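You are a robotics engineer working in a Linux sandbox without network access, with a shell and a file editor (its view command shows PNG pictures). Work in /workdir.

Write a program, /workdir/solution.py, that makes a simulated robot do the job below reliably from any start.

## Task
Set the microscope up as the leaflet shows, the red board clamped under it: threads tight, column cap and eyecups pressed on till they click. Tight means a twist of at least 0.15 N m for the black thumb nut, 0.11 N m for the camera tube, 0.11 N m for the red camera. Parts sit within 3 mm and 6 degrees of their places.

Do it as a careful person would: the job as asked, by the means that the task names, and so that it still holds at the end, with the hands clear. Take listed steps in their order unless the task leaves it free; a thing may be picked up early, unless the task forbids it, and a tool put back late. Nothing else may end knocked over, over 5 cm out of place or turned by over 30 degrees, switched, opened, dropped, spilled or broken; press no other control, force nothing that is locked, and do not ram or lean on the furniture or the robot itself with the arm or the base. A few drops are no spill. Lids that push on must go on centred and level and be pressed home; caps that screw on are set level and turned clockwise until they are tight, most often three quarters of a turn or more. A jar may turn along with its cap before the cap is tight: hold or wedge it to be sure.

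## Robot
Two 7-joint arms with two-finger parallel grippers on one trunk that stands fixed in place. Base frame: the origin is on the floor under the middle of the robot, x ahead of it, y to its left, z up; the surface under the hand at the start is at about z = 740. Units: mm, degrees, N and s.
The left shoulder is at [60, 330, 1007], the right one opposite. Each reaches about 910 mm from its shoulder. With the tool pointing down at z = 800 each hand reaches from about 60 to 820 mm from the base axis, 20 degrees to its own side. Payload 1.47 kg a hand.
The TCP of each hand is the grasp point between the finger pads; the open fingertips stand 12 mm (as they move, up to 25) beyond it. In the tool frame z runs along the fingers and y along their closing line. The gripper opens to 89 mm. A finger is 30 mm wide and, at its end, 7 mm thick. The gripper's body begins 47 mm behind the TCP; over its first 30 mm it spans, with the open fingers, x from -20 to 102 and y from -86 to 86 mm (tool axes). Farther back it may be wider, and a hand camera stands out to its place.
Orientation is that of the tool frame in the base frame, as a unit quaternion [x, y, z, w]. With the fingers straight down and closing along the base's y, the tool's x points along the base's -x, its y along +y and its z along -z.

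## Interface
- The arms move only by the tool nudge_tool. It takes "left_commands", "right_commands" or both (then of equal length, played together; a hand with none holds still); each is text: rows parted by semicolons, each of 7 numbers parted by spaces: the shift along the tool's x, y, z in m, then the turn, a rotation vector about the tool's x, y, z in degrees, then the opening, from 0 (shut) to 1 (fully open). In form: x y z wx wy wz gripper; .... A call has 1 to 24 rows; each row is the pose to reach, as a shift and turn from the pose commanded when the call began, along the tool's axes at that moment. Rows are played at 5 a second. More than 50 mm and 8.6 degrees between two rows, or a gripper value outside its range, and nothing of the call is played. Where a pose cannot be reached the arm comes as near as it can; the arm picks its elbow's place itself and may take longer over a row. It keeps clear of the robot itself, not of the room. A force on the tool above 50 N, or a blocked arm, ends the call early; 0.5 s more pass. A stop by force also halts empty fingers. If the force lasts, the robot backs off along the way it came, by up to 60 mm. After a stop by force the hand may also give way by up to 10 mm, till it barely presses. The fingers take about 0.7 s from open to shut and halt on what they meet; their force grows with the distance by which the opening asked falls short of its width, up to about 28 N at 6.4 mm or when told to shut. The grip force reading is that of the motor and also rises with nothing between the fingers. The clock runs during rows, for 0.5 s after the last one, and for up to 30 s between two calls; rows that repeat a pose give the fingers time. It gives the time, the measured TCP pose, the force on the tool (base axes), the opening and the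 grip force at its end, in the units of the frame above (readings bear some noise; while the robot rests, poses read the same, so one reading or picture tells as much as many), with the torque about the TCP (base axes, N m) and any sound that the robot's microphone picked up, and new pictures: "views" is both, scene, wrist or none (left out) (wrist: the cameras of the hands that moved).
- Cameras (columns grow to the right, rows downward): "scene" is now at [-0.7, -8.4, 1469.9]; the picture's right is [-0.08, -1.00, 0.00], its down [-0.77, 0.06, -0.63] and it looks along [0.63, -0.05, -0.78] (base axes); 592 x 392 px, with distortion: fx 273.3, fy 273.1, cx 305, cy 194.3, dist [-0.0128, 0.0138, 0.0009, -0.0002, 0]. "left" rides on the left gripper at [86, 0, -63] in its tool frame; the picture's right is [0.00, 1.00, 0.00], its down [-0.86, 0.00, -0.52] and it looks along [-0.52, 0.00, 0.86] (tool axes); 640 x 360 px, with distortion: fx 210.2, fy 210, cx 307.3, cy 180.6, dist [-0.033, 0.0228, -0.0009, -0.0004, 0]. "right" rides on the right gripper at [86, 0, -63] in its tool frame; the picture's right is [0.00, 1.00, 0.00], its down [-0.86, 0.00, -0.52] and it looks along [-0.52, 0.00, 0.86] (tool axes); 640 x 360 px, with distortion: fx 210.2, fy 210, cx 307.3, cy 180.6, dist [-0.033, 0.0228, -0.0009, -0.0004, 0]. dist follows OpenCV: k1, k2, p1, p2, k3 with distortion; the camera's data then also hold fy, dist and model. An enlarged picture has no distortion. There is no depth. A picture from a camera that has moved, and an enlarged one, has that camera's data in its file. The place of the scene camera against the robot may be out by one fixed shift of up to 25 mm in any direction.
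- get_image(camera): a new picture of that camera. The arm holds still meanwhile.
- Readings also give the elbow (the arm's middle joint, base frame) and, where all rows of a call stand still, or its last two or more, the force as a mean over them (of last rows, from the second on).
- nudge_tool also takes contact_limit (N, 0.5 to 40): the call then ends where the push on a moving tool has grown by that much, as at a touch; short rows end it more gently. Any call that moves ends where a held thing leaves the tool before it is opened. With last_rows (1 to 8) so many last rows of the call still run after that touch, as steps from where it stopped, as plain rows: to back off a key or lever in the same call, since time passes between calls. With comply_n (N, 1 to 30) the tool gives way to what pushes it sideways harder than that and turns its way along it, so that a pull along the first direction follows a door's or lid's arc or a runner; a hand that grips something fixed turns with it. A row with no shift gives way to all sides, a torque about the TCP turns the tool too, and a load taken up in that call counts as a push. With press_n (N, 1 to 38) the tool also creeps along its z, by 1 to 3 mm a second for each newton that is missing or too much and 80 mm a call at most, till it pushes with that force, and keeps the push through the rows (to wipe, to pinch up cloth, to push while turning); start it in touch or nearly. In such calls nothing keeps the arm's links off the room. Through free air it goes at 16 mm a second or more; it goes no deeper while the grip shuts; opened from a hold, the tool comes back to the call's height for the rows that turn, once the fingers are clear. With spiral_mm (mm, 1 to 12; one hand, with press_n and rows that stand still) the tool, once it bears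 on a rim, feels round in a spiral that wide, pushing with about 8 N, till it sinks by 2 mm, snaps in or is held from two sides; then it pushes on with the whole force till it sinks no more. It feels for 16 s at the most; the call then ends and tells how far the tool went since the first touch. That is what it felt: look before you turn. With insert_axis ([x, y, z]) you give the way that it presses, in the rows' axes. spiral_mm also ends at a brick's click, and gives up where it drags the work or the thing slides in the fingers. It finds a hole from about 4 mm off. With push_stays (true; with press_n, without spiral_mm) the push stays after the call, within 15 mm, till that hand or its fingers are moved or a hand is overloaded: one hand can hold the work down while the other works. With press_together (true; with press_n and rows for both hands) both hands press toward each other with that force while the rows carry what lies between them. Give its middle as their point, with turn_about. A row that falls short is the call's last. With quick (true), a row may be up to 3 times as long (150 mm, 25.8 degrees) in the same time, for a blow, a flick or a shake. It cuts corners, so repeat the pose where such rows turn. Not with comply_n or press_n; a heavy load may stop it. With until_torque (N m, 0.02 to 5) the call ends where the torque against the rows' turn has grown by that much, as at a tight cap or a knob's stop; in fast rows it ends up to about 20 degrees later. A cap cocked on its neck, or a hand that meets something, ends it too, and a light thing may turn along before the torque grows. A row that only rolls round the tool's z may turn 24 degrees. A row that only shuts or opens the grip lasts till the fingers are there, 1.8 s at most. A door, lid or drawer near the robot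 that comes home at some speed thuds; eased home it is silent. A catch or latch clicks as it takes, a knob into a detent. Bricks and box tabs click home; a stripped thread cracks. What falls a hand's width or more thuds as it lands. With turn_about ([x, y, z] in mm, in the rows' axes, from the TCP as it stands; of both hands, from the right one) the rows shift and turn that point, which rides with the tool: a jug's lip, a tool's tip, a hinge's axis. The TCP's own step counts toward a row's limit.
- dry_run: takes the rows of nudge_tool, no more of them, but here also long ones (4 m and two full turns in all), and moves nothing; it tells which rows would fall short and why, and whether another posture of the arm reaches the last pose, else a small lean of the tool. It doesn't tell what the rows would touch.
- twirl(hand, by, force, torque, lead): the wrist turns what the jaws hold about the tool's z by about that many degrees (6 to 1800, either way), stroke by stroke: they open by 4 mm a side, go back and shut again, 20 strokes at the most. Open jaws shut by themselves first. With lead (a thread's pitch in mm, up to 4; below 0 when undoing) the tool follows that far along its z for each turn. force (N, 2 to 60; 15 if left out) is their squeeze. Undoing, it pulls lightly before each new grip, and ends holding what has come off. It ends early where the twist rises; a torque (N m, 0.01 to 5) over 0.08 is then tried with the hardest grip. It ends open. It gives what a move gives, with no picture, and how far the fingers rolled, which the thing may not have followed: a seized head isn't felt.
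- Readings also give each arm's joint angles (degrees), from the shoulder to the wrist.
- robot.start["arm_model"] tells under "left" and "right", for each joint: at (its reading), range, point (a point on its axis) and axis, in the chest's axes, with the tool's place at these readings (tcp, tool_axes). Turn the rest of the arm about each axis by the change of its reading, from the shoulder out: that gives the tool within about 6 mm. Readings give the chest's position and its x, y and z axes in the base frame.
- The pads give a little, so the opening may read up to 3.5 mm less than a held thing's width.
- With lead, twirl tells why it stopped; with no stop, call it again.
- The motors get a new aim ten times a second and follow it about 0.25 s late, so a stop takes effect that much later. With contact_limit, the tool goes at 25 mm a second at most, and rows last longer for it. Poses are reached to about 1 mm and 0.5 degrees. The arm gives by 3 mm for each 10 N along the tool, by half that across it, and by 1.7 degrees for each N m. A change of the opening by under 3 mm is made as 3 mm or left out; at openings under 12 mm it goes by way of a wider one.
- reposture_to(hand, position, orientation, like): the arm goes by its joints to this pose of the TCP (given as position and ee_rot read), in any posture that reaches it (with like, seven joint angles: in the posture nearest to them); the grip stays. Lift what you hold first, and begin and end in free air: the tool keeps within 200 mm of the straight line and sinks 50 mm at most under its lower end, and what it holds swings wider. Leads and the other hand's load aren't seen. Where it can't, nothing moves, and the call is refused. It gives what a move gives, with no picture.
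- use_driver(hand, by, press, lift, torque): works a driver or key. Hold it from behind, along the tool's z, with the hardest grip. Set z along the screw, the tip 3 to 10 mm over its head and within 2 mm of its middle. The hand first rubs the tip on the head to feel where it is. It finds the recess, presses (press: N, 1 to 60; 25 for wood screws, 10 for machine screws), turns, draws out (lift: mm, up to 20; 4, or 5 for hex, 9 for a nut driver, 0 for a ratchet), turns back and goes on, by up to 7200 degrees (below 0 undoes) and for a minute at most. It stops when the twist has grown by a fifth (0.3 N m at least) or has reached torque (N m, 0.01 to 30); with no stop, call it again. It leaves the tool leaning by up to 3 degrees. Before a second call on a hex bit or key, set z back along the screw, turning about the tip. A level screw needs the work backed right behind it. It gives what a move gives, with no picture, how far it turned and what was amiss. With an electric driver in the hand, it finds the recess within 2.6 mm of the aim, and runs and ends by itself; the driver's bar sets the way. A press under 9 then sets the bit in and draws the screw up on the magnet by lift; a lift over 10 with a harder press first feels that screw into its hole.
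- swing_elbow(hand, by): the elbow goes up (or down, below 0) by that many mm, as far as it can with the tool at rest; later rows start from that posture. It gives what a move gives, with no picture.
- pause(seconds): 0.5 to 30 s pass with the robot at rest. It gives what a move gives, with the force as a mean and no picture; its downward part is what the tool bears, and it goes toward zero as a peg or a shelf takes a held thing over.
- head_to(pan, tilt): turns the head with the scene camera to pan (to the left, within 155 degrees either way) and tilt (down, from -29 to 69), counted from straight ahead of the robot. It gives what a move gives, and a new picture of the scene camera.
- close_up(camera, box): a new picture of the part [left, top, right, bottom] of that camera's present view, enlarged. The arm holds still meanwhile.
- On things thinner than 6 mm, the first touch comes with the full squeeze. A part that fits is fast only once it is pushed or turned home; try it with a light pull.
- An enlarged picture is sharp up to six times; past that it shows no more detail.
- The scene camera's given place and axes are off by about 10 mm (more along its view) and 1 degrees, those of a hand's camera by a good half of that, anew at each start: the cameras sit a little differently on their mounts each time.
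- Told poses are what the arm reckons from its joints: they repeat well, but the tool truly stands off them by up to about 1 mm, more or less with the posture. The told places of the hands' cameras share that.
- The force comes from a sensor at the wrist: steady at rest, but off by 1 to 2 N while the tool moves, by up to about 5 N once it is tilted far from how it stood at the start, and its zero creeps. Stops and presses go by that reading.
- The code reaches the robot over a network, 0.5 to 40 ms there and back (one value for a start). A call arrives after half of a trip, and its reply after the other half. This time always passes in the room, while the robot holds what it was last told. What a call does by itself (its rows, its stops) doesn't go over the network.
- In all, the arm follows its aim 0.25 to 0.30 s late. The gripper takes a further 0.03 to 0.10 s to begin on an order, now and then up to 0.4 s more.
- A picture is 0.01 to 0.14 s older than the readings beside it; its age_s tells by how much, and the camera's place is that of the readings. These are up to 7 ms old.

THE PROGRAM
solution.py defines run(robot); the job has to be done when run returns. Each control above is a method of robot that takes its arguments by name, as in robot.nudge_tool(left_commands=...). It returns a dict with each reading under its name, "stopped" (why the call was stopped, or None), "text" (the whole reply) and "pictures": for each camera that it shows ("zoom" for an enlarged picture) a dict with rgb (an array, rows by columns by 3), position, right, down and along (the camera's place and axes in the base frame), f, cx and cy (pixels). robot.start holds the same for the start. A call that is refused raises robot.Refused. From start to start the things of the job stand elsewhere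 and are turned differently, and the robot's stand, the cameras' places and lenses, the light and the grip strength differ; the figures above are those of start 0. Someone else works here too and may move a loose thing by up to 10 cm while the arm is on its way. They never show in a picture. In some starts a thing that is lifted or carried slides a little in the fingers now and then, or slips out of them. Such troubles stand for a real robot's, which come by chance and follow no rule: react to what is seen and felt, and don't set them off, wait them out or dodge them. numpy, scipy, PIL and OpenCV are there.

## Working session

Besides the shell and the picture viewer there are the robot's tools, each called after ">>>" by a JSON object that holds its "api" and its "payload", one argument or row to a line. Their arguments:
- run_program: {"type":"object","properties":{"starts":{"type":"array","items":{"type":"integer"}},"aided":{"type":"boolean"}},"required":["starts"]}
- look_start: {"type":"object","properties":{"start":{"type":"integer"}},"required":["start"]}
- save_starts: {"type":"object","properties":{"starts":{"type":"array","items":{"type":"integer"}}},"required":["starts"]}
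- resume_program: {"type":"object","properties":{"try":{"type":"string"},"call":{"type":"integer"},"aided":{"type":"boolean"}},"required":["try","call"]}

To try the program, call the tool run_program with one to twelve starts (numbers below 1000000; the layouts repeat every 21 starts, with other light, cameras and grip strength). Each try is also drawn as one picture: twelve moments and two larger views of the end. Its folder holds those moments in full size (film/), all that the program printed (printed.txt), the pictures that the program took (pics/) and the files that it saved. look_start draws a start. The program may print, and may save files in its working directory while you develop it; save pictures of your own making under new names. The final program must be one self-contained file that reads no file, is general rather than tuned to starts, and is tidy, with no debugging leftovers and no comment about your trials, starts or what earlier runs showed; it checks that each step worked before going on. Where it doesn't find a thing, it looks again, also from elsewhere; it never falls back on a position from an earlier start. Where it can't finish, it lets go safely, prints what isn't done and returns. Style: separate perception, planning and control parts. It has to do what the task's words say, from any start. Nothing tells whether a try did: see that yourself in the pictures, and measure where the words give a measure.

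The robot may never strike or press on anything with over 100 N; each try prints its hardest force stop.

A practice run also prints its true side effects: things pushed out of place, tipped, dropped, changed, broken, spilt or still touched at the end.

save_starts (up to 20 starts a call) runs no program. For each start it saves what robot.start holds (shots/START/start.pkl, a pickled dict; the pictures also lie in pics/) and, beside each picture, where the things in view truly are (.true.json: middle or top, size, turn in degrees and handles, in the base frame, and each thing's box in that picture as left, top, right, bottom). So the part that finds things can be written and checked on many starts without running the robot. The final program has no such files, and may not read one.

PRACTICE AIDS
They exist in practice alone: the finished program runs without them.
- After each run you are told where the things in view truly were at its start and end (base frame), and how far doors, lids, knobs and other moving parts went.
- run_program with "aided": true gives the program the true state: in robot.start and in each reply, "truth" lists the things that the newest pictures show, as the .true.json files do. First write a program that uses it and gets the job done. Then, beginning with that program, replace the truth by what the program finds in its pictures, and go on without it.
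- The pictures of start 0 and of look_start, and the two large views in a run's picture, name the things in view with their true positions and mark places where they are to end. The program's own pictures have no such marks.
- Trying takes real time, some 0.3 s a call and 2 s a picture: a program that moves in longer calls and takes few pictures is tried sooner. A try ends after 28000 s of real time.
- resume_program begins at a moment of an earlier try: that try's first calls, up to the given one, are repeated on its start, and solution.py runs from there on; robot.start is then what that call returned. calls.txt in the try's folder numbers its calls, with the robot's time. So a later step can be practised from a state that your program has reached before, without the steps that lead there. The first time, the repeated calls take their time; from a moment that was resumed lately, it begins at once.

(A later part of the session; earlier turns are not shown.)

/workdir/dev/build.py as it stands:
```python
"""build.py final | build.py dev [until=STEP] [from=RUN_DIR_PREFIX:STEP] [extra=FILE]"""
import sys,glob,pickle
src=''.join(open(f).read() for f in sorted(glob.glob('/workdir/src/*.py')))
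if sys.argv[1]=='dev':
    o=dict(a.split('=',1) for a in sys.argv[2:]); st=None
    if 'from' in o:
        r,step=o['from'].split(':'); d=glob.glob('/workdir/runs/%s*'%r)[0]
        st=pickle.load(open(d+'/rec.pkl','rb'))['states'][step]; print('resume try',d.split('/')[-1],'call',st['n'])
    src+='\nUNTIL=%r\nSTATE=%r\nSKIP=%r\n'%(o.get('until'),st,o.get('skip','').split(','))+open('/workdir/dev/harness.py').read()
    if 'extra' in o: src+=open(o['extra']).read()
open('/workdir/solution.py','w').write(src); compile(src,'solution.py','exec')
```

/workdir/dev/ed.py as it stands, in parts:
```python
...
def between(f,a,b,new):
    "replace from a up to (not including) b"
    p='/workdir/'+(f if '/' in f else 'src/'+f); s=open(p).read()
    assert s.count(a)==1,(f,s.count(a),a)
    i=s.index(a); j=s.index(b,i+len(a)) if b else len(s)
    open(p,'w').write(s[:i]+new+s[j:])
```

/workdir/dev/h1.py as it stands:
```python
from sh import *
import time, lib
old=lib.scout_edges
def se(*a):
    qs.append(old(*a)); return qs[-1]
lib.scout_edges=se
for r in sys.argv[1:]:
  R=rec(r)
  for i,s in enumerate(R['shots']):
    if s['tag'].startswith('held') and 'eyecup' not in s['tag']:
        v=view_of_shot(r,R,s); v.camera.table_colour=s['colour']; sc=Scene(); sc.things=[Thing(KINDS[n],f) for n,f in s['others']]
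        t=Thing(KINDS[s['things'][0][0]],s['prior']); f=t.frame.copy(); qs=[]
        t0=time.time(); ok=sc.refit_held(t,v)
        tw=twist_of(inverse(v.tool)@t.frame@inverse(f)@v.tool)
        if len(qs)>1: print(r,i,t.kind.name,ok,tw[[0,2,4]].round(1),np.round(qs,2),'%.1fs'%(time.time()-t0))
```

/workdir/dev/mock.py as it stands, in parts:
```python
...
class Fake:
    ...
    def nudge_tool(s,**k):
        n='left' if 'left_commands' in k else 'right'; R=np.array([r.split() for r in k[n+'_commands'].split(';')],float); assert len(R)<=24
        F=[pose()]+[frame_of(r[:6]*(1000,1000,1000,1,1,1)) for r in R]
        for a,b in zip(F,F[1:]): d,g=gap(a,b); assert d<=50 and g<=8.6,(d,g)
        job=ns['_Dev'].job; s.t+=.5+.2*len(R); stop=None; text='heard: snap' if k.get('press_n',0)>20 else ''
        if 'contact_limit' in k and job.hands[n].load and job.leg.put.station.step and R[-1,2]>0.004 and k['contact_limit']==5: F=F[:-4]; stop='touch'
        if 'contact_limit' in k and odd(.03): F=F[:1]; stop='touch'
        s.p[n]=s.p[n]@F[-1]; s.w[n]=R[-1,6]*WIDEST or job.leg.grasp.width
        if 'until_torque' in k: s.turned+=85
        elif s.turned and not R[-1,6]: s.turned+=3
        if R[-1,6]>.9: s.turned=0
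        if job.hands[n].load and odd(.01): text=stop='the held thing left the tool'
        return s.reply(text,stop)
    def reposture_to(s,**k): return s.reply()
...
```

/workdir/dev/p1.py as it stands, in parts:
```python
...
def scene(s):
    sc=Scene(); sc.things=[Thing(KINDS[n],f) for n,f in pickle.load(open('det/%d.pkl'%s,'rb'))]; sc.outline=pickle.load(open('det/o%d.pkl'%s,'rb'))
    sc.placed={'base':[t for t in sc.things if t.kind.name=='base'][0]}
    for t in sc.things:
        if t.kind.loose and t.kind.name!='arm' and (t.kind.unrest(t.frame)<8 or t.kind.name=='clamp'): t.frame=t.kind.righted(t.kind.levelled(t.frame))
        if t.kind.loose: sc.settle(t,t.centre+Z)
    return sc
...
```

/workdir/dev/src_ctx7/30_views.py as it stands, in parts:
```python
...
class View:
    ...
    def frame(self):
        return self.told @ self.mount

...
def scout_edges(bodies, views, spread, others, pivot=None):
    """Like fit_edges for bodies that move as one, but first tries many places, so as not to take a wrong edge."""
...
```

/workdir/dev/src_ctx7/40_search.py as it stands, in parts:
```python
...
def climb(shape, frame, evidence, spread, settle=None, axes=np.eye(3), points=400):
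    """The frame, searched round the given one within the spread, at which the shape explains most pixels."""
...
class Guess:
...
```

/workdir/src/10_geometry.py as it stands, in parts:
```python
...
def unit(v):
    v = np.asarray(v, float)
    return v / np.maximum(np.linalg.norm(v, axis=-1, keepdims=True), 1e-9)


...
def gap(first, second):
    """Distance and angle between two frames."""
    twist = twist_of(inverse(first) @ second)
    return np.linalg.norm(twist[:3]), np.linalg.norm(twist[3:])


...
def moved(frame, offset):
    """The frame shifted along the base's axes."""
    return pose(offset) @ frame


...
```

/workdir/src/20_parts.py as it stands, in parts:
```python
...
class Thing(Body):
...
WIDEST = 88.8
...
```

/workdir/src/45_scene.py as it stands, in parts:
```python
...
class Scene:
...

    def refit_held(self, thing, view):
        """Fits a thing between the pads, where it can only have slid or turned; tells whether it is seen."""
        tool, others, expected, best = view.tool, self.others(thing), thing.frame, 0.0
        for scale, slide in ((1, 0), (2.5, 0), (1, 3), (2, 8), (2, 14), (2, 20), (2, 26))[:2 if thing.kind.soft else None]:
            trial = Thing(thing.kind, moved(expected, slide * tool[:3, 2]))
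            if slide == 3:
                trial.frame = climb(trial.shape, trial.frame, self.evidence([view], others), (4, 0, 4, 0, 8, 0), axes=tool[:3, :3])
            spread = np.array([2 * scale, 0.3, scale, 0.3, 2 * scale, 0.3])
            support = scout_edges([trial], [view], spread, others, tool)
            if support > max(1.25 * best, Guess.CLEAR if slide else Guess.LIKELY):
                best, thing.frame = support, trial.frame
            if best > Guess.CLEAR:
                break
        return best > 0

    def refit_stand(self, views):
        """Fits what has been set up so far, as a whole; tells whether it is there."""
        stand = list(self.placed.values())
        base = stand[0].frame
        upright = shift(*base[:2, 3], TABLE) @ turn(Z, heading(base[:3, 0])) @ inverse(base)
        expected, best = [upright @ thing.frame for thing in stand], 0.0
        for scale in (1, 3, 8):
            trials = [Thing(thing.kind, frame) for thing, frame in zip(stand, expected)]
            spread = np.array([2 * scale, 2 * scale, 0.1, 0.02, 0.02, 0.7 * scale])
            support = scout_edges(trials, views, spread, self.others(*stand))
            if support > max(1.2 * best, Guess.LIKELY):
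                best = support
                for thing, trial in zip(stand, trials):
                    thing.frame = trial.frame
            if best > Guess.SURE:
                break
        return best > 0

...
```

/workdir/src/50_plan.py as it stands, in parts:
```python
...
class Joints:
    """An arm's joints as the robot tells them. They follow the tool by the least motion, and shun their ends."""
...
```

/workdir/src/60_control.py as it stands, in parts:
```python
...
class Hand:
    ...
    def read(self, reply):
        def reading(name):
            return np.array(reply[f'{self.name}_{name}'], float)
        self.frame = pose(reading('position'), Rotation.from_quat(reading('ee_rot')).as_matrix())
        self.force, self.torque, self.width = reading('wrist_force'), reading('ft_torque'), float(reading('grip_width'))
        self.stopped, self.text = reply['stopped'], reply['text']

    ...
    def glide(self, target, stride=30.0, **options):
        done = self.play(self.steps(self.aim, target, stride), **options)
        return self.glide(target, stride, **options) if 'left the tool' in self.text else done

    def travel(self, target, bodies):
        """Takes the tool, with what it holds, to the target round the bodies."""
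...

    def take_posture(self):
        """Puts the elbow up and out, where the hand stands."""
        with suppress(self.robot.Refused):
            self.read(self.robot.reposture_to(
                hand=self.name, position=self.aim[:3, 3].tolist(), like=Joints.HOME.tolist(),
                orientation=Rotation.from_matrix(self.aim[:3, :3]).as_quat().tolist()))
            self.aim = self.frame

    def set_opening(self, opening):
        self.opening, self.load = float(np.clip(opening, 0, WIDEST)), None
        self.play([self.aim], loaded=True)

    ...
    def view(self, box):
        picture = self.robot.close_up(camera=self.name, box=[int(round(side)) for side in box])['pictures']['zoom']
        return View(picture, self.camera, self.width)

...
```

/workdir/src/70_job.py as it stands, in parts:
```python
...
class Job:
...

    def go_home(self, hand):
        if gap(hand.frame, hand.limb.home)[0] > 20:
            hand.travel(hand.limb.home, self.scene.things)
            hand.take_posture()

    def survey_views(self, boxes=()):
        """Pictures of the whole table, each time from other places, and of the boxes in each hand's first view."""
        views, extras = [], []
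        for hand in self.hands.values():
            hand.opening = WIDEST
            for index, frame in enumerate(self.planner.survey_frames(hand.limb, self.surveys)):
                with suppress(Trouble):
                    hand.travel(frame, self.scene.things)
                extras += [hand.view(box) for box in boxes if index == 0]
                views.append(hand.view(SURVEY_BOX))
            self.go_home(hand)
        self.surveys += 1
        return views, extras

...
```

```bash
cd /workdir/dev; cat > /tmp/e5.py <<'EOF'
from ed import *
between('45_scene.py','    def refit_held','    def refit_stand','''    def refit_held(self, thing, view):
        """Fits a thing between the pads, where it can only have turned or slid, far only downward; tells if it is seen."""
        tool, others, expected, best = view.tool, self.others(thing), thing.frame, 0.0
        down = unit(tool[:3, 1] * tool[2, 1] - Z)
        stages = [(1, 0), (2.5, 0), (1, 2), *((2, slide) for slide in range(8, 29, 5))]
        for scale, slide in stages[:2 if thing.kind.soft else None]:
            trial = Thing(thing.kind, moved(expected, slide * down))
            if slide == 2:
                evidence = self.evidence([view], others)
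                trial.frame = climb(trial.shape, trial.frame, evidence, (4, 0, 4, 0, 8, 0), axes=tool[:3, :3])
            spread = np.array([2 * scale, 0.3, scale, 0.3, 2 * scale, 0.3])
            support = scout_edges([trial], [view], spread, others, tool)
            if support > max(1.25 * best, Guess.CLEAR if slide else Guess.LIKELY):
                best, thing.frame = support, trial.frame
            if best > Guess.CLEAR:
                break
        return best > 0

''')
between('70_job.py','    def go_home','    def survey_views','''    def go_home(self, hand):
        """Brings an empty hand home: round the things if it can, else upward and then by its joints."""
        if gap(hand.frame, hand.limb.home)[0] > 20:
            for _ in range(4):
                with suppress(Trouble):
                    hand.travel(hand.limb.home, self.scene.things)
                    break
                hand.glide(moved(hand.aim, 40 * Z), stride=10, contact_limit=15)
            hand.take_posture(hand.limb.home)

''')
between('60_control.py','    def take_posture','    def set_opening','''    def take_posture(self, frame):
        """Goes to the frame by the joints, so that the elbow ends up and out."""
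        with suppress(self.robot.Refused):
            self.read(self.robot.reposture_to(
                hand=self.name, position=frame[:3, 3].tolist(), like=Joints.HOME.tolist(),
                orientation=Rotation.from_matrix(frame[:3, :3]).as_quat().tolist()))
            self.aim = self.frame

''')
EOF
PYTHONPATH=. python3 /tmp/e5.py; export OMP_NUM_THREADS=1 OPENBLAS_NUM_THREADS=1; python3 h1.py 018_start0 018_start3; cat /tmp/p1.log | cut -c1-220 | tail -n +17; (time timeout 560 python3 mock.py 5) 2>&1 | tail -8; grep -E "TROUBLE|==|Error" /tmp/mock.log | tail -40
```

```text
018_start0 144 arm True [0.4 1.6 1.4] [0.38 0.38 0.25 0.41 0.36 0.17 0.21 0.17] 1.5s
018_start0 150 cap True [-0.2  0.1 -0.9] [0.29 0.31 0.32 0.26 0.21 0.2  0.17 0.12] 0.8s
018_start0 385 camera True [-2.7 21.6  2. ] [0.21 0.22 0.25 0.32 0.46 0.63] 0.7s
018_start3 71 cap True [ 0.4 -3.8  7.6] [0.36 0.55] 0.1s
018_start3 124 cap True [ 2.5 -5.4  7.1] [0.4  0.59] 0.1s
018_start3 155 cap True [ 3.1 -4.1  2.9] [0.48 0.59 0.65] 0.2s
018_start3 181 cap True [1.  0.4 4.2] [0.47 0.64] 0.1s
018_start3 195 head True [-0.9 -0.2 -0.7] [0.36 0.35 0.36 0.16 0.16 0.08 0.08 0.08] 1.3s
   EARLY tube tube r g89/3.5 (594,-705 l0 r105 o43)>(455,-207 l0 r254 o43) [20.8] 5s
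   tube: tube r g27/2.4 (455,-207 l61 r49 o43)>(616,-140 l28 r4 o36) [10.4, 13.8] 19s
6 [601. -39.] [6, 6, 5, 5, 6, 6] 155s 
   EARLY left lamp lamp l g42/7.5 (805,-19 l42 r135 o47)>(687,169 l42 r103 o47) [20.3] 15s
   EARLY tube tube r g89/4.0 (784,-332 l14 r110 o43)>(430,-107 l0 r268 o43) [25.5] 19s
   tube: tube r g27/2.4 (430,-107 l61 r60 o43)>(615,-39 l27 r-3 o36) [11.5, 14.1] 24s
757 Stopped: it does not go in.
757 Not done: left eyecup; right eyecup; tube; camera; left lamp; right lamp; cap: no click was heard
757 calls 757 placed 13 real 252s
robot time 1103.999999999999

real	4m13.119s
user	3m58.489s
sys	0m1.974s
== holder  call 36  real 1s
== board  call 58  real 16s
== left clamp  call 82  real 23s
== right clamp  call 105  real 27s
== left nut  call 127  real 34s
== right nut  call 173  real 37s
== sleeve  call 219  real 47s
== arm  call 238  real 59s
== cap  call 307  real 207s
== zoom  call 344  real 210s
== head  call 364  real 212s
== left eyepiece  call 383  real 215s
== right eyepiece  call 402  real 218s
== left eyecup  call 421  real 223s
 !! TROUBLE it does not go in
 !! TROUBLE it does not go in
 !! TROUBLE it does not go in
 !! TROUBLE it does not go in
 !! TROUBLE it does not go in
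 !! TROUBLE it does not go in
```

```bash
cd /workdir/dev; python3 - <<'EOF'
s=open('mock.py').read()
s=s.replace("s.w[n]=R[-1,6]*WIDEST or job.leg.grasp.width","s.w[n]=R[-1,6]*WIDEST or job.leg.grasp.width\n        if job.hands[n].load: s.w[n]=job.leg.grasp.width\n        if len(R)==3 and not job.hands[n].load and s.w[n]<26: text='heard: snap'")
open('mock.py','w').write(s)
EOF
export OMP_NUM_THREADS=1 OPENBLAS_NUM_THREADS=1; (time timeout 570 python3 mock.py 0) 2>&1 | tail -8; grep -E "TROUBLE|==|Error|screw" /tmp/mock.log | cut -c1-200 | tail -22
```

```text
629 The microscope is set up.
629 calls 629 placed 19 real 354s
robot time 970.6000000000024

real	5m54.459s
user	5m49.034s
sys	0m3.154s
== board  call 55  real 6s
== left clamp  call 77  real 9s
== right clamp  call 99  real 15s
== left nut  call 121  real 18s
 screw 0.274 idle (0.08 0.08) calls 151-180 strokes 7 angle 3 went (0.0 0.0 -1.5) twists 0 0 0 0 0 0 0 7 32 27 F (0 0 0) (0 0 0) (0 0 0) (0 0 0) (0 0 0)
== right nut  call 184  real 56s
 screw 0.274 idle (0.08 0.08) calls 198-227 strokes 7 angle 3 went (0.0 0.0 -1.7) twists 0 0 0 0 0 0 0 7 32 27 F (0 0 0) (0 0 0) (0 0 0) (0 0 0) (0 0 0)
== sleeve  call 231  real 63s
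== arm  call 251  real 66s
== cap  call 307  real 225s
== zoom  call 331  real 226s
== head  call 350  real 228s
== left eyepiece  call 386  real 278s
== right eyepiece  call 406  real 281s
== left eyecup  call 425  real 289s
== right eyecup  call 449  real 299s
== tube  call 473  real 304s
 screw 0.274 idle (0.08 0.08) calls 506-535 strokes 7 angle 3 went (-0.0 -0.0 -1.8) twists 0 0 0 0 0 0 0 7 32 27 F (0 0 0) (0 0 0) (0 0 0) (0 0 0) (0 0 0)
== camera  call 539  real 339s
 screw 0.339 idle (0.00 0.00) calls 554-583 strokes 7 angle 3 went (0.0 0.0 -1.8) twists 0 0 0 0 0 0 0 7 34 36 F (0 0 0) (0 0 0) (0 0 0) (0 0 0) (0 0 0)
== left lamp  call 587  real 341s
== right lamp  call 608  real 347s
```

```bash
cd /workdir/dev; python3 build.py dev; grep -n "def take_posture\|def go_home\|down = unit" ../solution.py; tail -n +22 /tmp/p1.log | cut -c1-200 | grep -v EARLY; ps aux | grep "p1.py\|mock" | grep -v grep | wc -l; df -h /workdir | tail -1; du -sh /workdir/runs
```

```text
1206:        down = unit(tool[:3, 1] * tool[2, 1] - Z)
2068:    def take_posture(self, frame):
2239:    def go_home(self, hand):
   tube: tube r g27/2.4 (430,-107 l61 r60 o43)>(615,-39 l27 r-3 o36) [11.5, 14.1] 24s
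7 [601. -40.] [6, 6, 5, 5, 6, 6] 458s 
   holder: sleeve l g7/0.3 (706,125 l8 r185 o52)>(465,50 l7 r61 o52) | holder l g27/6.4 (836,35 l28 r148 o20)>(490,425 l27 r-9 o20) | holder l g0/0.0 (490,425 l0 r167 o66)>(601,-40 l0 r124 o59) [inf, 
   tube: tube r g89/3.5 (455,32 l0 r163 o43)>(455,-67 l0 r154 o43) | tube l g59/3.4 (455,-67 l29 r269 o36)>(465,50 l59 r97 o43) | tube r g14/1.1 (465,50 l14 r228 o43)>(616,-40 l14 r143 o36) [inf, 23.9
8 [602. -40.] [6, 6, 5, 5, 6, 6] 252s 
   zoom: head l g0/0.0 (681,210 l0 r251 o68)>(490,391 l0 r80 o68) | zoom l g75/3.3 (873,22 l75 r139 o60)>(601,-39 l74 r102 o53) [inf, inf, 60.8, 58.7, 7.3, 60.8, 65.9] 119s
   tube: tube r g27/2.4 (480,-82 l61 r63 o43)>(616,-39 l28 r-3 o36) [11.4, 18.7] 21s
9 [602.  61.] [6, 6, 5, 5, 6, 6] 147s 
   zoom: zoom l g59/2.7 (867,114 l60 r120 o60)>(602,60 l59 r95 o53) [15.2, 16.3] 8s
   tube: tube r g34/2.7 (690,-130 l54 r86 o43)>(465,0 l34 r70 o43) | tube l g7/0.3 (465,0 l7 r189 o43)>(616,60 l8 r207 o36) [inf, 13.2, 1.3] 16s
   right lamp: lamp r g42/2.7 (830,-44 l42 r124 o38)>(462,5 l42 r79 o38) | lamp r g7/1.0 (462,5 l7 r103 o38)>(602,-35 l8 r295 o31) [inf, 15.4, 2.8] 19s
1
/dev/vda        252G  3.0G   79G   4% /
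1.6G	/workdir/runs
```

>>> {"api": "run_program", "payload": {
  "starts": [0,1,2,3,4,5,6,7,8,9,10,11],
  "aided": true
}}

```text
start 0: the program ran to its end; ended at 1889 s after 881 calls; force stops 0; side effects: none; picture: runs/020_start0/film.png
truly, at the start (base frame, mm): blue board holder middle [656.0, -306.0, 757.0], turned -91.0 degrees; red logic board middle [552.0, -295.0, 755.0], turned -90.0 degrees; toe clamp middle [552.0, -375.0, 757.0], turned -90.0 degrees; toe clamp middle [552.0, -442.0, 757.0], turned -90.0 degrees; height sleeve middle [465.0, 262.0, 795.0], turned 3.0 degrees; focus arm middle [771.0, 369.0, 774.0], turned 81.0 degrees; zoom body middle [820.0, 143.0, 794.0], turned -128.0 degrees; binocular head middle [458.0, 147.0, 785.0], turned 8.0 degrees; eyepiece middle [463.0, 372.0, 764.0], turned 115.0 degrees; eyepiece middle [453.0, -24.0, 764.0], turned 3.0 degrees; spot lamp middle [700.0, -414.0, 787.0], turned -12.0 degrees; spot lamp middle [781.0, -247.0, 787.0], turned -15.0 degrees; black thumb nut middle [814.0, -65.0, 746.0], turned -76.0 degrees; black thumb nut middle [498.0, -590.0, 746.0], turned 148.0 degrees; column cap middle [426.0, -233.0, 748.0], turned -29.0 degrees; rubber eyecup middle [578.0, -616.0, 747.0], turned 32.0 degrees
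truly, at the end (base frame, mm): blue board holder middle [601.0, -88.0, 777.0], turned -89.0 degrees; red logic board middle [601.0, -87.0, 776.0], turned -89.0 degrees; toe clamp middle [600.0, -44.0, 780.0], turned 91.0 degrees; toe clamp middle [602.0, -131.0, 780.0], turned -94.0 degrees; height sleeve middle [698.0, -86.0, 825.0], turned -89.0 degrees; focus arm middle [643.0, -87.0, 909.0], turned -89.0 degrees; zoom body middle [608.0, -88.0, 915.0], turned -88.0 degrees; binocular head middle [586.0, -88.0, 993.0], turned -88.0 degrees; eyepiece middle [463.0, 372.0, 764.0], turned 115.0 degrees; eyepiece middle [453.0, -24.0, 764.0], turned 3.0 degrees; spot lamp middle [700.0, -414.0, 787.0], turned -12.0 degrees; spot lamp middle [451.0, 322.0, 787.0], turned 57.0 degrees; black thumb nut middle [600.0, -44.0, 791.0], turned -79.0 degrees; black thumb nut middle [601.0, -132.0, 791.0], turned -81.0 degrees; column cap middle [697.0, -86.0, 953.0], turned -179.0 degrees; rubber eyecup middle [578.0, -616.0, 747.0], turned 32.0 degrees
297 right nut: it slipped out of the fingers
340 right nut: it slipped out of the fingers
633 zoom: it slipped out of the fingers
672 zoom: the fingers did not get hold of it
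713 zoom: the fingers did not get hold of it
754 zoom: it slipped out of the fingers
812 head: it is not where it was
  s = (x.conj() * x).real
solution.py:41: RuntimeWarning: overflow encountered in matmul
  return pose(-frame[:3, :3].T @ frame[:3, 3], frame[:3, :3].T)
solution.py:60: RuntimeWarning: invalid value encountered in matmul
  twist = twist_of(inverse(first) @ second)
  r = _umath_linalg.det(a, signature=signature)
881 ~~^^^^^^^^^^^^^^^^^^^^^^^^
    raise LinAlgError("SVD did not converge")
numpy.linalg.LinAlgError: SVD did not converge

881 calls 881 placed 10 real 3435s

start 1: the simulator could not run this start; take another

start 2: the program ran to its end; ended at 1773 s after 864 calls; force stops 0; side effects: none; picture: runs/020_start2/film.png
truly, at the start (base frame, mm): blue board holder middle [674.0, -278.0, 757.0], turned -94.0 degrees; red logic board middle [551.0, -235.0, 755.0], turned -86.0 degrees; toe clamp middle [556.0, -315.0, 757.0], turned -86.0 degrees; toe clamp middle [561.0, -382.0, 757.0], turned -86.0 degrees; height sleeve middle [778.0, 52.0, 795.0], turned -73.0 degrees; focus arm middle [805.0, 246.0, 778.0], turned -13.0 degrees; zoom body middle [565.0, 347.0, 794.0], turned 59.0 degrees; binocular head middle [461.0, 166.0, 791.0], turned 91.0 degrees; eyepiece middle [719.0, 421.0, 764.0], turned -67.0 degrees; eyepiece middle [486.0, 84.0, 764.0], turned -172.0 degrees; spot lamp middle [661.0, -416.0, 787.0], turned 69.0 degrees; spot lamp middle [833.0, -246.0, 787.0], turned -89.0 degrees; black thumb nut middle [508.0, -527.0, 746.0], turned 90.0 degrees; black thumb nut middle [477.0, -5.0, 746.0], turned -38.0 degrees; column cap middle [438.0, -294.0, 752.0], turned 0.0 degrees; rubber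 eyecup middle [452.0, -124.0, 747.0], turned -32.0 degrees
truly, at the end (base frame, mm): blue board holder middle [602.0, -39.0, 777.0], turned -90.0 degrees; red logic board middle [602.0, -39.0, 776.0], turned -91.0 degrees; toe clamp middle [603.0, 5.0, 780.0], turned 89.0 degrees; toe clamp middle [603.0, -82.0, 780.0], turned -96.0 degrees; height sleeve middle [699.0, -39.0, 825.0], turned 1.0 degrees; focus arm middle [645.0, -40.0, 909.0], turned -90.0 degrees; zoom body middle [602.0, -32.0, 915.0], turned 3.0 degrees; binocular head middle [588.0, -40.0, 993.0], turned -87.0 degrees; eyepiece middle [719.0, 421.0, 764.0], turned -67.0 degrees; eyepiece middle [486.0, 84.0, 764.0], turned -172.0 degrees; spot lamp middle [472.0, -24.0, 787.0], turned 0.0 degrees; spot lamp middle [833.0, -246.0, 787.0], turned -89.0 degrees; black thumb nut middle [602.0, -83.0, 791.0], turned -102.0 degrees; black thumb nut middle [602.0, 5.0, 791.0], turned -26.0 degrees; column cap middle [699.0, -40.0, 953.0], turned -180.0 degrees; rubber eyecup middle [452.0, -124.0, 747.0], turned -32.0 degrees
486 right lamp: it is not where it was
520 right lamp: it is not where it was
554 right lamp: it is not where it was
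704 head: it does not sit in its place
741 head: it is not where it was
777 head: it is not found, or no hand can take it
805 head: it is not found, or no hand can take it
835 head: it is not found, or no hand can take it
863 head: it is not found, or no hand can take it
864 Stopped: it is not found, or no hand can take it.
864 Not done: head; left eyepiece; right eyepiece; left eyecup; right eyecup; tube; camera; left lamp; right lamp
864 calls 864 placed 10 real 3513s

start 3: the program ran to its end; ended at 1150 s after 592 calls; force stops 0; side effects: none; picture: runs/020_start3/film.png
truly, at the start (base frame, mm): blue board holder middle [664.0, -289.0, 757.0], turned 93.0 degrees; red logic board middle [543.0, -279.0, 755.0], turned -91.0 degrees; toe clamp middle [542.0, -359.0, 757.0], turned -91.0 degrees; toe clamp middle [541.0, -426.0, 757.0], turned -91.0 degrees; height sleeve middle [829.0, -50.0, 795.0], turned -96.0 degrees; focus arm middle [767.0, 360.0, 776.0], turned -154.0 degrees; zoom body middle [807.0, 111.0, 794.0], turned -121.0 degrees; binocular head middle [582.0, 142.0, 791.0], turned -90.0 degrees; eyepiece middle [527.0, 351.0, 764.0], turned 125.0 degrees; eyepiece middle [466.0, 31.0, 764.0], turned 20.0 degrees; spot lamp middle [625.0, -517.0, 787.0], turned 112.0 degrees; spot lamp middle [689.0, -449.0, 787.0], turned 176.0 degrees; black thumb nut middle [748.0, -421.0, 746.0], turned -15.0 degrees; black thumb nut middle [776.0, -151.0, 746.0], turned 100.0 degrees; column cap middle [489.0, -458.0, 754.0], turned -56.0 degrees; rubber eyecup middle [767.0, -275.0, 747.0], turned 138.0 degrees
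truly, at the end (base frame, mm): blue board holder middle [602.0, -90.0, 777.0], turned 90.0 degrees; red logic board middle [603.0, -90.0, 776.0], turned -91.0 degrees; toe clamp middle [602.0, -47.0, 780.0], turned 87.0 degrees; toe clamp middle [603.0, -133.0, 780.0], turned -96.0 degrees; height sleeve middle [699.0, -89.0, 825.0], turned 180.0 degrees; focus arm middle [645.0, -90.0, 909.0], turned -90.0 degrees; zoom body middle [602.0, -97.0, 915.0], turned -179.0 degrees; binocular head middle [587.0, -90.0, 993.0], turned -90.0 degrees; eyepiece middle [472.0, -1.0, 764.0], turned -52.0 degrees; eyepiece middle [466.0, 31.0, 764.0], turned 20.0 degrees; spot lamp middle [625.0, -517.0, 787.0], turned 112.0 degrees; spot lamp middle [471.0, -78.0, 787.0], turned -30.0 degrees; black thumb nut middle [602.0, -134.0, 791.0], turned 129.0 degrees; black thumb nut middle [602.0, -46.0, 791.0], turned 119.0 degrees; column cap middle [699.0, -90.0, 953.0], turned 0.0 degrees; rubber eyecup middle [767.0, -275.0, 747.0], turned 138.0 degrees
592 "scipy/spatial/transform/_rotation.pyx", line 1143, in scipy.spatial.transform._rotation.Rotation.from_matrix
ValueError: Non-positive determinant (left-handed or null coordinate frame) in rotation matrix 0: [[ 8.0e+91 -1.7e+76 -5.0e+91]
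 [ 1.0e+90 -2.2e+74 -6.3e+89]
 [-5.0e+91  1.1e+76  3.1e+91]].

592 calls 592 placed 11 real 2244s

start 4: the program ran to its end; ended at 529 s after 187 calls; force stops 0; side effects: none; picture: runs/020_start4/film.png
truly, at the start (base frame, mm): blue board holder middle [829.0, -121.0, 757.0], turned 76.0 degrees; red logic board middle [552.0, -345.0, 755.0], turned -90.0 degrees; toe clamp middle [552.0, -425.0, 757.0], turned -90.0 degrees; toe clamp middle [552.0, -492.0, 757.0], turned -90.0 degrees; height sleeve middle [839.0, 51.0, 795.0], turned 84.0 degrees; focus arm middle [679.0, 296.0, 776.0], turned -70.0 degrees; zoom body middle [658.0, 96.0, 794.0], turned 144.0 degrees; binocular head middle [470.0, 234.0, 785.0], turned 5.0 degrees; eyepiece middle [530.0, 367.0, 764.0], turned -53.0 degrees; eyepiece middle [494.0, -143.0, 764.0], turned 101.0 degrees; spot lamp middle [630.0, -304.0, 787.0], turned -46.0 degrees; spot lamp middle [676.0, -464.0, 787.0], turned 81.0 degrees; black thumb nut middle [450.0, -648.0, 746.0], turned -46.0 degrees; black thumb nut middle [743.0, -295.0, 746.0], turned -150.0 degrees; column cap middle [744.0, -534.0, 748.0], turned 57.0 degrees; rubber eyecup middle [490.0, -513.0, 753.0], turned -69.0 degrees
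truly, at the end (base frame, mm): blue board holder middle [829.0, -121.0, 757.0], turned 76.0 degrees; red logic board middle [552.0, -345.0, 755.0], turned -90.0 degrees; toe clamp middle [552.0, -425.0, 757.0], turned -90.0 degrees; toe clamp middle [552.0, -492.0, 757.0], turned -90.0 degrees; height sleeve middle [839.0, 51.0, 795.0], turned 84.0 degrees; focus arm middle [679.0, 296.0, 776.0], turned -70.0 degrees; zoom body middle [658.0, 96.0, 794.0], turned 144.0 degrees; binocular head middle [470.0, 234.0, 785.0], turned 5.0 degrees; eyepiece middle [530.0, 367.0, 764.0], turned -53.0 degrees; eyepiece middle [494.0, -143.0, 764.0], turned 101.0 degrees; spot lamp middle [630.0, -304.0, 787.0], turned -46.0 degrees; spot lamp middle [676.0, -464.0, 787.0], turned 81.0 degrees; black thumb nut middle [450.0, -648.0, 746.0], turned -46.0 degrees; black thumb nut middle [743.0, -295.0, 746.0], turned -150.0 degrees; column cap middle [744.0, -534.0, 748.0], turned 57.0 degrees; rubber eyecup middle [490.0, -513.0, 753.0], turned -69.0 degrees
42 holder: it is not found, or no hand can take it
72 holder: it is not found, or no hand can take it
100 holder: it is not found, or no hand can take it
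128 holder: it is not found, or no hand can take it
158 holder: it is not found, or no hand can take it
186 holder: it is not found, or no hand can take it
187 Stopped: it is not found, or no hand can take it.
187 Not done: holder; board; left clamp; right clamp; left nut; right nut; sleeve; arm; cap; zoom; head; left eyepiece; right eyepiece; left eyecup; right eyecup; tube; camera; left lamp; right lamp
187 calls 187 placed 0 real 1436s

start 5: the program ran to its end; ended at 1227 s after 583 calls; force stops 0; side effects: none; picture: runs/020_start5/film.png
truly, at the start (base frame, mm): blue board holder middle [725.0, -346.0, 757.0], turned 0.0 degrees; red logic board middle [552.0, -145.0, 755.0], turned -90.0 degrees; toe clamp middle [552.0, -225.0, 757.0], turned -90.0 degrees; toe clamp middle [552.0, -292.0, 757.0], turned -90.0 degrees; height sleeve middle [892.0, 304.0, 795.0], turned -135.0 degrees; focus arm middle [825.0, 484.0, 776.0], turned -122.0 degrees; zoom body middle [708.0, 327.0, 794.0], turned 105.0 degrees; binocular head middle [538.0, 270.0, 791.0], turned -18.0 degrees; eyepiece middle [411.0, 343.0, 764.0], turned 30.0 degrees; eyepiece middle [448.0, 455.0, 764.0], turned -108.0 degrees; spot lamp middle [664.0, -179.0, 787.0], turned 174.0 degrees; spot lamp middle [726.0, -268.0, 787.0], turned 81.0 degrees; black thumb nut middle [442.0, -358.0, 750.0], turned 27.0 degrees; black thumb nut middle [844.0, -24.0, 746.0], turned -34.0 degrees; column cap middle [416.0, -309.0, 748.0], turned 176.0 degrees; rubber eyecup middle [438.0, -19.0, 747.0], turned 168.0 degrees
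truly, at the end (base frame, mm): blue board holder middle [615.0, 29.0, 786.0], turned 42.0 degrees; red logic board middle [615.0, 29.0, 785.0], turned -138.0 degrees; toe clamp middle [647.0, 59.0, 786.0], turned 45.0 degrees; toe clamp middle [583.0, 0.0, 792.0], turned 37.0 degrees; height sleeve middle [892.0, 304.0, 795.0], turned -135.0 degrees; focus arm middle [825.0, 484.0, 776.0], turned -122.0 degrees; zoom body middle [708.0, 327.0, 794.0], turned 105.0 degrees; binocular head middle [538.0, 270.0, 791.0], turned -18.0 degrees; eyepiece middle [411.0, 343.0, 764.0], turned 30.0 degrees; eyepiece middle [448.0, 455.0, 764.0], turned -108.0 degrees; spot lamp middle [664.0, -179.0, 787.0], turned 174.0 degrees; spot lamp middle [726.0, -268.0, 787.0], turned 81.0 degrees; black thumb nut middle [581.0, 2.0, 802.0], turned 55.0 degrees; black thumb nut middle [646.0, 61.0, 797.0], turned -78.0 degrees; column cap middle [416.0, -309.0, 748.0], turned 176.0 degrees; rubber eyecup middle [438.0, -19.0, 747.0], turned 168.0 degrees
348 right nut: it is no longer on its thread
384 right nut: it is not found, or no hand can take it
527 right nut: it is no longer on its thread
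579 right nut: it is no longer on its thread
583 Stopped: a move was refused: row 1 steps farther than a row can; nothing moved.
583 Not done: right nut; sleeve; arm; cap; zoom; head; left eyepiece; right eyepiece; left eyecup; right eyecup; tube; camera; left lamp; right lamp
583 calls 583 placed 5 real 2607s

start 6: the program ran to its end; ended at 1497 s after 729 calls; force stops 0; side effects: none; picture: runs/020_start6/film.png
truly, at the start (base frame, mm): blue board holder middle [645.0, -261.0, 757.0], turned -92.0 degrees; red logic board middle [526.0, -242.0, 755.0], turned -87.0 degrees; toe clamp middle [531.0, -321.0, 757.0], turned -87.0 degrees; toe clamp middle [534.0, -388.0, 757.0], turned -87.0 degrees; height sleeve middle [705.0, 124.0, 795.0], turned -29.0 degrees; focus arm middle [733.0, 351.0, 776.0], turned -152.0 degrees; zoom body middle [460.0, 64.0, 794.0], turned -73.0 degrees; binocular head middle [553.0, 186.0, 791.0], turned -92.0 degrees; eyepiece middle [490.0, 324.0, 764.0], turned -8.0 degrees; eyepiece middle [438.0, 312.0, 764.0], turned 139.0 degrees; spot lamp middle [778.0, -176.0, 787.0], turned 89.0 degrees; spot lamp middle [810.0, -8.0, 787.0], turned 74.0 degrees; black thumb nut middle [467.0, -148.0, 746.0], turned -95.0 degrees; black thumb nut middle [525.0, -468.0, 752.0], turned -103.0 degrees; column cap middle [673.0, -373.0, 748.0], turned 82.0 degrees; rubber eyecup middle [491.0, -71.0, 747.0], turned -46.0 degrees
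truly, at the end (base frame, mm): blue board holder middle [602.0, -40.0, 777.0], turned -90.0 degrees; red logic board middle [602.0, -39.0, 776.0], turned -91.0 degrees; toe clamp middle [602.0, 4.0, 780.0], turned 89.0 degrees; toe clamp middle [603.0, -83.0, 780.0], turned 84.0 degrees; height sleeve middle [699.0, -40.0, 825.0], turned -90.0 degrees; focus arm middle [645.0, -40.0, 909.0], turned -90.0 degrees; zoom body middle [609.0, -40.0, 915.0], turned -91.0 degrees; binocular head middle [587.0, -40.0, 993.0], turned -91.0 degrees; eyepiece middle [490.0, 324.0, 764.0], turned -8.0 degrees; eyepiece middle [438.0, 312.0, 764.0], turned 139.0 degrees; spot lamp middle [778.0, -176.0, 787.0], turned 89.0 degrees; spot lamp middle [470.0, 403.0, 787.0], turned 30.0 degrees; black thumb nut middle [602.0, 4.0, 791.0], turned -18.0 degrees; black thumb nut middle [602.0, -84.0, 791.0], turned -67.0 degrees; column cap middle [699.0, -40.0, 953.0], turned 0.0 degrees; rubber eyecup middle [491.0, -71.0, 747.0], turned -46.0 degrees
280 right nut: it slipped out of the fingers
627 head: it does not sit in its place
650 head: it is not found, or no hand can take it
670 head: it is not found, or no hand can take it
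692 head: it is not found, or no hand can take it
708 head: it is not found, or no hand can take it
728 head: it is not found, or no hand can take it
729 Stopped: it is not found, or no hand can take it.
729 Not done: head; left eyepiece; right eyepiece; left eyecup; right eyecup; tube; camera; left lamp; right lamp
729 calls 729 placed 10 real 2892s

start 7: the program ran to its end; ended at 1706 s after 782 calls; force stops 0; side effects: none; picture: runs/020_start7/film.png
truly, at the start (base frame, mm): blue board holder middle [838.0, 36.0, 757.0], turned -46.0 degrees; red logic board middle [545.0, -255.0, 755.0], turned -90.0 degrees; toe clamp middle [545.0, -335.0, 757.0], turned -90.0 degrees; toe clamp middle [544.0, -402.0, 757.0], turned -90.0 degrees; height sleeve middle [707.0, 126.0, 795.0], turned 168.0 degrees; focus arm middle [742.0, 398.0, 774.0], turned -65.0 degrees; zoom body middle [658.0, 237.0, 794.0], turned 44.0 degrees; binocular head middle [474.0, 301.0, 776.0], turned 169.0 degrees; eyepiece middle [558.0, 266.0, 764.0], turned -91.0 degrees; eyepiece middle [462.0, -56.0, 764.0], turned 123.0 degrees; spot lamp middle [798.0, -69.0, 787.0], turned -20.0 degrees; spot lamp middle [709.0, -422.0, 787.0], turned 22.0 degrees; black thumb nut middle [649.0, -402.0, 746.0], turned -46.0 degrees; black thumb nut middle [521.0, -582.0, 746.0], turned 150.0 degrees; column cap middle [631.0, -560.0, 748.0], turned -164.0 degrees; rubber eyecup middle [646.0, -250.0, 747.0], turned -105.0 degrees
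truly, at the end (base frame, mm): blue board holder middle [602.0, -40.0, 777.0], turned 90.0 degrees; red logic board middle [602.0, -40.0, 776.0], turned 89.0 degrees; toe clamp middle [602.0, -84.0, 780.0], turned 88.0 degrees; toe clamp middle [601.0, 3.0, 780.0], turned 84.0 degrees; height sleeve middle [699.0, -39.0, 825.0], turned -90.0 degrees; focus arm middle [645.0, -40.0, 909.0], turned -90.0 degrees; zoom body middle [602.0, -33.0, 915.0], turned 0.0 degrees; binocular head middle [588.0, -41.0, 993.0], turned -90.0 degrees; eyepiece middle [558.0, 266.0, 764.0], turned -91.0 degrees; eyepiece middle [462.0, -56.0, 764.0], turned 123.0 degrees; spot lamp middle [447.0, -122.0, 787.0], turned 30.0 degrees; spot lamp middle [709.0, -422.0, 787.0], turned 22.0 degrees; black thumb nut middle [602.0, -84.0, 791.0], turned -61.0 degrees; black thumb nut middle [602.0, 4.0, 791.0], turned -111.0 degrees; column cap middle [699.0, -40.0, 953.0], turned -90.0 degrees; rubber eyecup middle [646.0, -250.0, 747.0], turned -105.0 degrees
564 cap: it does not go in
682 head: it does not sit in its place
703 head: it is not found, or no hand can take it
723 head: it is not found, or no hand can take it
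745 head: it is not found, or no hand can take it
761 head: it is not found, or no hand can take it
781 head: it is not found, or no hand can take it
782 Stopped: it is not found, or no hand can take it.
782 Not done: head; left eyepiece; right eyepiece; left eyecup; right eyecup; tube; camera; left lamp; right lamp
782 calls 782 placed 10 real 3800s

start 8: the program ran to its end; ended at 613 s after 311 calls; force stops 0; side effects: none; picture: runs/020_start8/film.png
truly, at the start (base frame, mm): blue board holder middle [682.0, -283.0, 757.0], turned 106.0 degrees; red logic board middle [563.0, -238.0, 755.0], turned -93.0 degrees; toe clamp middle [559.0, -318.0, 757.0], turned -93.0 degrees; toe clamp middle [556.0, -385.0, 757.0], turned -93.0 degrees; height sleeve middle [646.0, 176.0, 795.0], turned -30.0 degrees; focus arm middle [552.0, 363.0, 776.0], turned 85.0 degrees; zoom body middle [879.0, 27.0, 794.0], turned -51.0 degrees; binocular head middle [819.0, 166.0, 785.0], turned 118.0 degrees; eyepiece middle [492.0, 57.0, 764.0], turned -37.0 degrees; eyepiece middle [447.0, 279.0, 764.0], turned 157.0 degrees; spot lamp middle [783.0, -326.0, 787.0], turned 37.0 degrees; spot lamp middle [793.0, -232.0, 787.0], turned 18.0 degrees; black thumb nut middle [498.0, 0.0, 746.0], turned 97.0 degrees; black thumb nut middle [489.0, -402.0, 752.0], turned -105.0 degrees; column cap middle [766.0, -430.0, 748.0], turned 0.0 degrees; rubber eyecup middle [434.0, -140.0, 747.0], turned -4.0 degrees
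truly, at the end (base frame, mm): blue board holder middle [602.0, -40.0, 777.0], turned 90.0 degrees; red logic board middle [602.0, -40.0, 776.0], turned -90.0 degrees; toe clamp middle [602.0, 4.0, 780.0], turned -90.0 degrees; toe clamp middle [556.0, -385.0, 757.0], turned -93.0 degrees; height sleeve middle [646.0, 176.0, 795.0], turned -30.0 degrees; focus arm middle [552.0, 363.0, 776.0], turned 85.0 degrees; zoom body middle [879.0, 27.0, 794.0], turned -51.0 degrees; binocular head middle [819.0, 166.0, 785.0], turned 118.0 degrees; eyepiece middle [492.0, 57.0, 764.0], turned -37.0 degrees; eyepiece middle [447.0, 279.0, 764.0], turned 157.0 degrees; spot lamp middle [783.0, -326.0, 787.0], turned 37.0 degrees; spot lamp middle [793.0, -232.0, 787.0], turned 18.0 degrees; black thumb nut middle [498.0, 0.0, 746.0], turned 97.0 degrees; black thumb nut middle [489.0, -402.0, 752.0], turned -105.0 degrees; column cap middle [766.0, -430.0, 748.0], turned 0.0 degrees; rubber eyecup middle [434.0, -140.0, 747.0], turned -4.0 degrees
138 right clamp: it is not found, or no hand can take it
172 right clamp: it is not found, or no hand can take it
206 right clamp: it is not found, or no hand can take it
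242 right clamp: it is not found, or no hand can take it
276 right clamp: it is not found, or no hand can take it
310 right clamp: it is not found, or no hand can take it
311 Stopped: it is not found, or no hand can take it.
311 Not done: right clamp; left nut; right nut; sleeve; arm; cap; zoom; head; left eyepiece; right eyepiece; left eyecup; right eyecup; tube; camera; left lamp; right lamp
311 calls 311 placed 3 real 1168s

start 9: the program ran to its end; ended at 1850 s after 889 calls; force stops 0; side effects: none; picture: runs/020_start9/film.png
truly, at the start (base frame, mm): blue board holder middle [674.0, -164.0, 757.0], turned -96.0 degrees; red logic board middle [568.0, -135.0, 755.0], turned -93.0 degrees; toe clamp middle [564.0, -215.0, 757.0], turned -93.0 degrees; toe clamp middle [560.0, -282.0, 757.0], turned -93.0 degrees; height sleeve middle [482.0, 142.0, 795.0], turned 39.0 degrees; focus arm middle [750.0, 493.0, 777.0], turned -74.0 degrees; zoom body middle [873.0, 117.0, 794.0], turned -62.0 degrees; binocular head middle [766.0, 269.0, 785.0], turned 145.0 degrees; eyepiece middle [638.0, 314.0, 764.0], turned -17.0 degrees; eyepiece middle [505.0, 428.0, 764.0], turned -155.0 degrees; spot lamp middle [825.0, -56.0, 787.0], turned -114.0 degrees; spot lamp middle [759.0, -120.0, 787.0], turned -138.0 degrees; black thumb nut middle [669.0, -316.0, 746.0], turned 92.0 degrees; black thumb nut middle [714.0, -281.0, 746.0], turned -86.0 degrees; column cap middle [449.0, -109.0, 752.0], turned 143.0 degrees; rubber eyecup middle [513.0, -440.0, 747.0], turned -84.0 degrees
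truly, at the end (base frame, mm): blue board holder middle [602.0, 60.0, 777.0], turned -90.0 degrees; red logic board middle [603.0, 60.0, 776.0], turned -90.0 degrees; toe clamp middle [602.0, 103.0, 780.0], turned -93.0 degrees; toe clamp middle [604.0, 17.0, 780.0], turned 85.0 degrees; height sleeve middle [699.0, 60.0, 825.0], turned -179.0 degrees; focus arm middle [645.0, 60.0, 909.0], turned -90.0 degrees; zoom body middle [609.0, 60.0, 915.0], turned -89.0 degrees; binocular head middle [588.0, 59.0, 993.0], turned -89.0 degrees; eyepiece middle [638.0, 314.0, 764.0], turned -17.0 degrees; eyepiece middle [505.0, 428.0, 764.0], turned -155.0 degrees; spot lamp middle [666.0, -281.0, 787.0], turned -90.0 degrees; spot lamp middle [471.0, 101.0, 787.0], turned 0.0 degrees; black thumb nut middle [602.0, 16.0, 791.0], turned -116.0 degrees; black thumb nut middle [602.0, 104.0, 791.0], turned -73.0 degrees; column cap middle [699.0, 60.0, 953.0], turned 0.0 degrees; rubber eyecup middle [513.0, -440.0, 747.0], turned -84.0 degrees
542 cap: it is not found, or no hand can take it
572 cap: it is not found, or no hand can take it
600 cap: it is not found, or no hand can take it
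733 head: it does not sit in its place
770 head: it is not where it was
802 head: it is not found, or no hand can take it
830 head: it is not found, or no hand can take it
860 head: it is not found, or no hand can take it
888 head: it is not found, or no hand can take it
889 Stopped: it is not found, or no hand can take it.
889 Not done: head; left eyepiece; right eyepiece; left eyecup; right eyecup; tube; camera; left lamp; right lamp
889 calls 889 placed 10 real 3245s

start 10: the program ran to its end; ended at 1649 s after 811 calls; force stops 0; side effects: none; picture: runs/020_start10/film.png
truly, at the start (base frame, mm): blue board holder middle [655.0, -285.0, 757.0], turned -86.0 degrees; red logic board middle [570.0, -239.0, 755.0], turned -96.0 degrees; toe clamp middle [563.0, -319.0, 757.0], turned -96.0 degrees; toe clamp middle [556.0, -386.0, 757.0], turned -96.0 degrees; height sleeve middle [762.0, 152.0, 795.0], turned 176.0 degrees; focus arm middle [747.0, 349.0, 777.0], turned -102.0 degrees; zoom body middle [699.0, 232.0, 794.0], turned -5.0 degrees; binocular head middle [451.0, 44.0, 785.0], turned -91.0 degrees; eyepiece middle [702.0, 445.0, 764.0], turned 175.0 degrees; spot lamp middle [731.0, -211.0, 787.0], turned 59.0 degrees; spot lamp middle [817.0, -143.0, 787.0], turned 122.0 degrees; black thumb nut middle [504.0, -540.0, 746.0], turned 101.0 degrees; black thumb nut middle [657.0, -451.0, 746.0], turned -7.0 degrees; column cap middle [472.0, -188.0, 752.0], turned -147.0 degrees; rubber eyecup middle [687.0, -534.0, 747.0], turned -16.0 degrees; rubber eyecup middle [447.0, -451.0, 753.0], turned 173.0 degrees
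truly, at the end (base frame, mm): blue board holder middle [602.0, -40.0, 777.0], turned -90.0 degrees; red logic board middle [602.0, -40.0, 776.0], turned -91.0 degrees; toe clamp middle [602.0, 4.0, 780.0], turned 89.0 degrees; toe clamp middle [603.0, -83.0, 780.0], turned -96.0 degrees; height sleeve middle [699.0, -40.0, 825.0], turned -180.0 degrees; focus arm middle [645.0, -40.0, 909.0], turned -90.0 degrees; zoom body middle [719.0, 56.0, 798.0], turned 22.0 degrees; binocular head middle [451.0, 44.0, 785.0], turned -91.0 degrees; eyepiece middle [702.0, 445.0, 764.0], turned 175.0 degrees; eyepiece middle [895.0, 171.0, 764.0], turned -164.0 degrees; spot lamp middle [731.0, -211.0, 787.0], turned 59.0 degrees; spot lamp middle [475.0, -76.0, 787.0], turned 17.0 degrees; black thumb nut middle [602.0, -84.0, 791.0], turned -108.0 degrees; black thumb nut middle [602.0, 4.0, 791.0], turned -77.0 degrees; column cap middle [699.0, -40.0, 953.0], turned -90.0 degrees; rubber eyecup middle [687.0, -534.0, 747.0], turned -16.0 degrees
75 holder: it slipped out of the fingers
497 sleeve: it slipped out of the fingers
645 zoom: the fingers did not get hold of it
688 zoom: it slipped out of the fingers
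724 zoom: it is not found, or no hand can take it
752 zoom: it is not found, or no hand can take it
782 zoom: it is not found, or no hand can take it
810 zoom: it is not found, or no hand can take it
811 Stopped: it is not found, or no hand can take it.
811 Not done: zoom; head; left eyepiece; right eyepiece; left eyecup; right eyecup; tube; camera; left lamp; right lamp
811 calls 811 placed 9 real 3325s

start 11: the program ran to its end; ended at 1011 s after 446 calls; force stops 0; side effects: none; picture: runs/020_start11/film.png
truly, at the start (base frame, mm): blue board holder middle [763.0, -206.0, 757.0], turned -103.0 degrees; red logic board middle [552.0, -145.0, 755.0], turned -90.0 degrees; toe clamp middle [552.0, -225.0, 757.0], turned -90.0 degrees; toe clamp middle [552.0, -292.0, 757.0], turned -90.0 degrees; height sleeve middle [890.0, 215.0, 795.0], turned 94.0 degrees; focus arm middle [782.0, 400.0, 775.0], turned -135.0 degrees; zoom body middle [496.0, 443.0, 794.0], turned 165.0 degrees; binocular head middle [524.0, 320.0, 791.0], turned 171.0 degrees; eyepiece middle [503.0, 181.0, 764.0], turned -21.0 degrees; eyepiece middle [461.0, 102.0, 764.0], turned -6.0 degrees; spot lamp middle [603.0, -433.0, 787.0], turned 157.0 degrees; spot lamp middle [838.0, 34.0, 787.0], turned -178.0 degrees; black thumb nut middle [433.0, -237.0, 746.0], turned -130.0 degrees; black thumb nut middle [437.0, -21.0, 746.0], turned -96.0 degrees; column cap middle [482.0, -167.0, 754.0], turned -2.0 degrees; rubber eyecup middle [645.0, -256.0, 747.0], turned 18.0 degrees
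truly, at the end (base frame, mm): blue board holder middle [602.0, 61.0, 777.0], turned -90.0 degrees; red logic board middle [602.0, 61.0, 776.0], turned -90.0 degrees; toe clamp middle [601.0, 105.0, 780.0], turned -91.0 degrees; toe clamp middle [603.0, 18.0, 780.0], turned -95.0 degrees; height sleeve middle [890.0, 215.0, 795.0], turned 94.0 degrees; focus arm middle [782.0, 400.0, 775.0], turned -135.0 degrees; zoom body middle [496.0, 443.0, 794.0], turned 165.0 degrees; binocular head middle [524.0, 320.0, 791.0], turned 171.0 degrees; eyepiece middle [503.0, 181.0, 764.0], turned -21.0 degrees; eyepiece middle [461.0, 102.0, 764.0], turned -6.0 degrees; spot lamp middle [603.0, -433.0, 787.0], turned 157.0 degrees; spot lamp middle [838.0, 34.0, 787.0], turned -178.0 degrees; black thumb nut middle [449.0, 33.0, 752.0], turned 12.0 degrees; black thumb nut middle [602.0, 105.0, 791.0], turned 123.0 degrees; column cap middle [482.0, -167.0, 754.0], turned -2.0 degrees; rubber eyecup middle [645.0, -256.0, 747.0], turned 18.0 degrees
281 right nut: it is no longer on its thread
317 right nut: it is not where it was
353 right nut: it is not found, or no hand can take it
387 right nut: it is not found, or no hand can take it
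417 right nut: it is not found, or no hand can take it
445 right nut: it is not found, or no hand can take it
446 Stopped: it is not found, or no hand can take it.
446 Not done: right nut; sleeve; arm; cap; zoom; head; left eyepiece; right eyepiece; left eyecup; right eyecup; tube; camera; left lamp; right lamp
446 calls 446 placed 5 real 4689s
```

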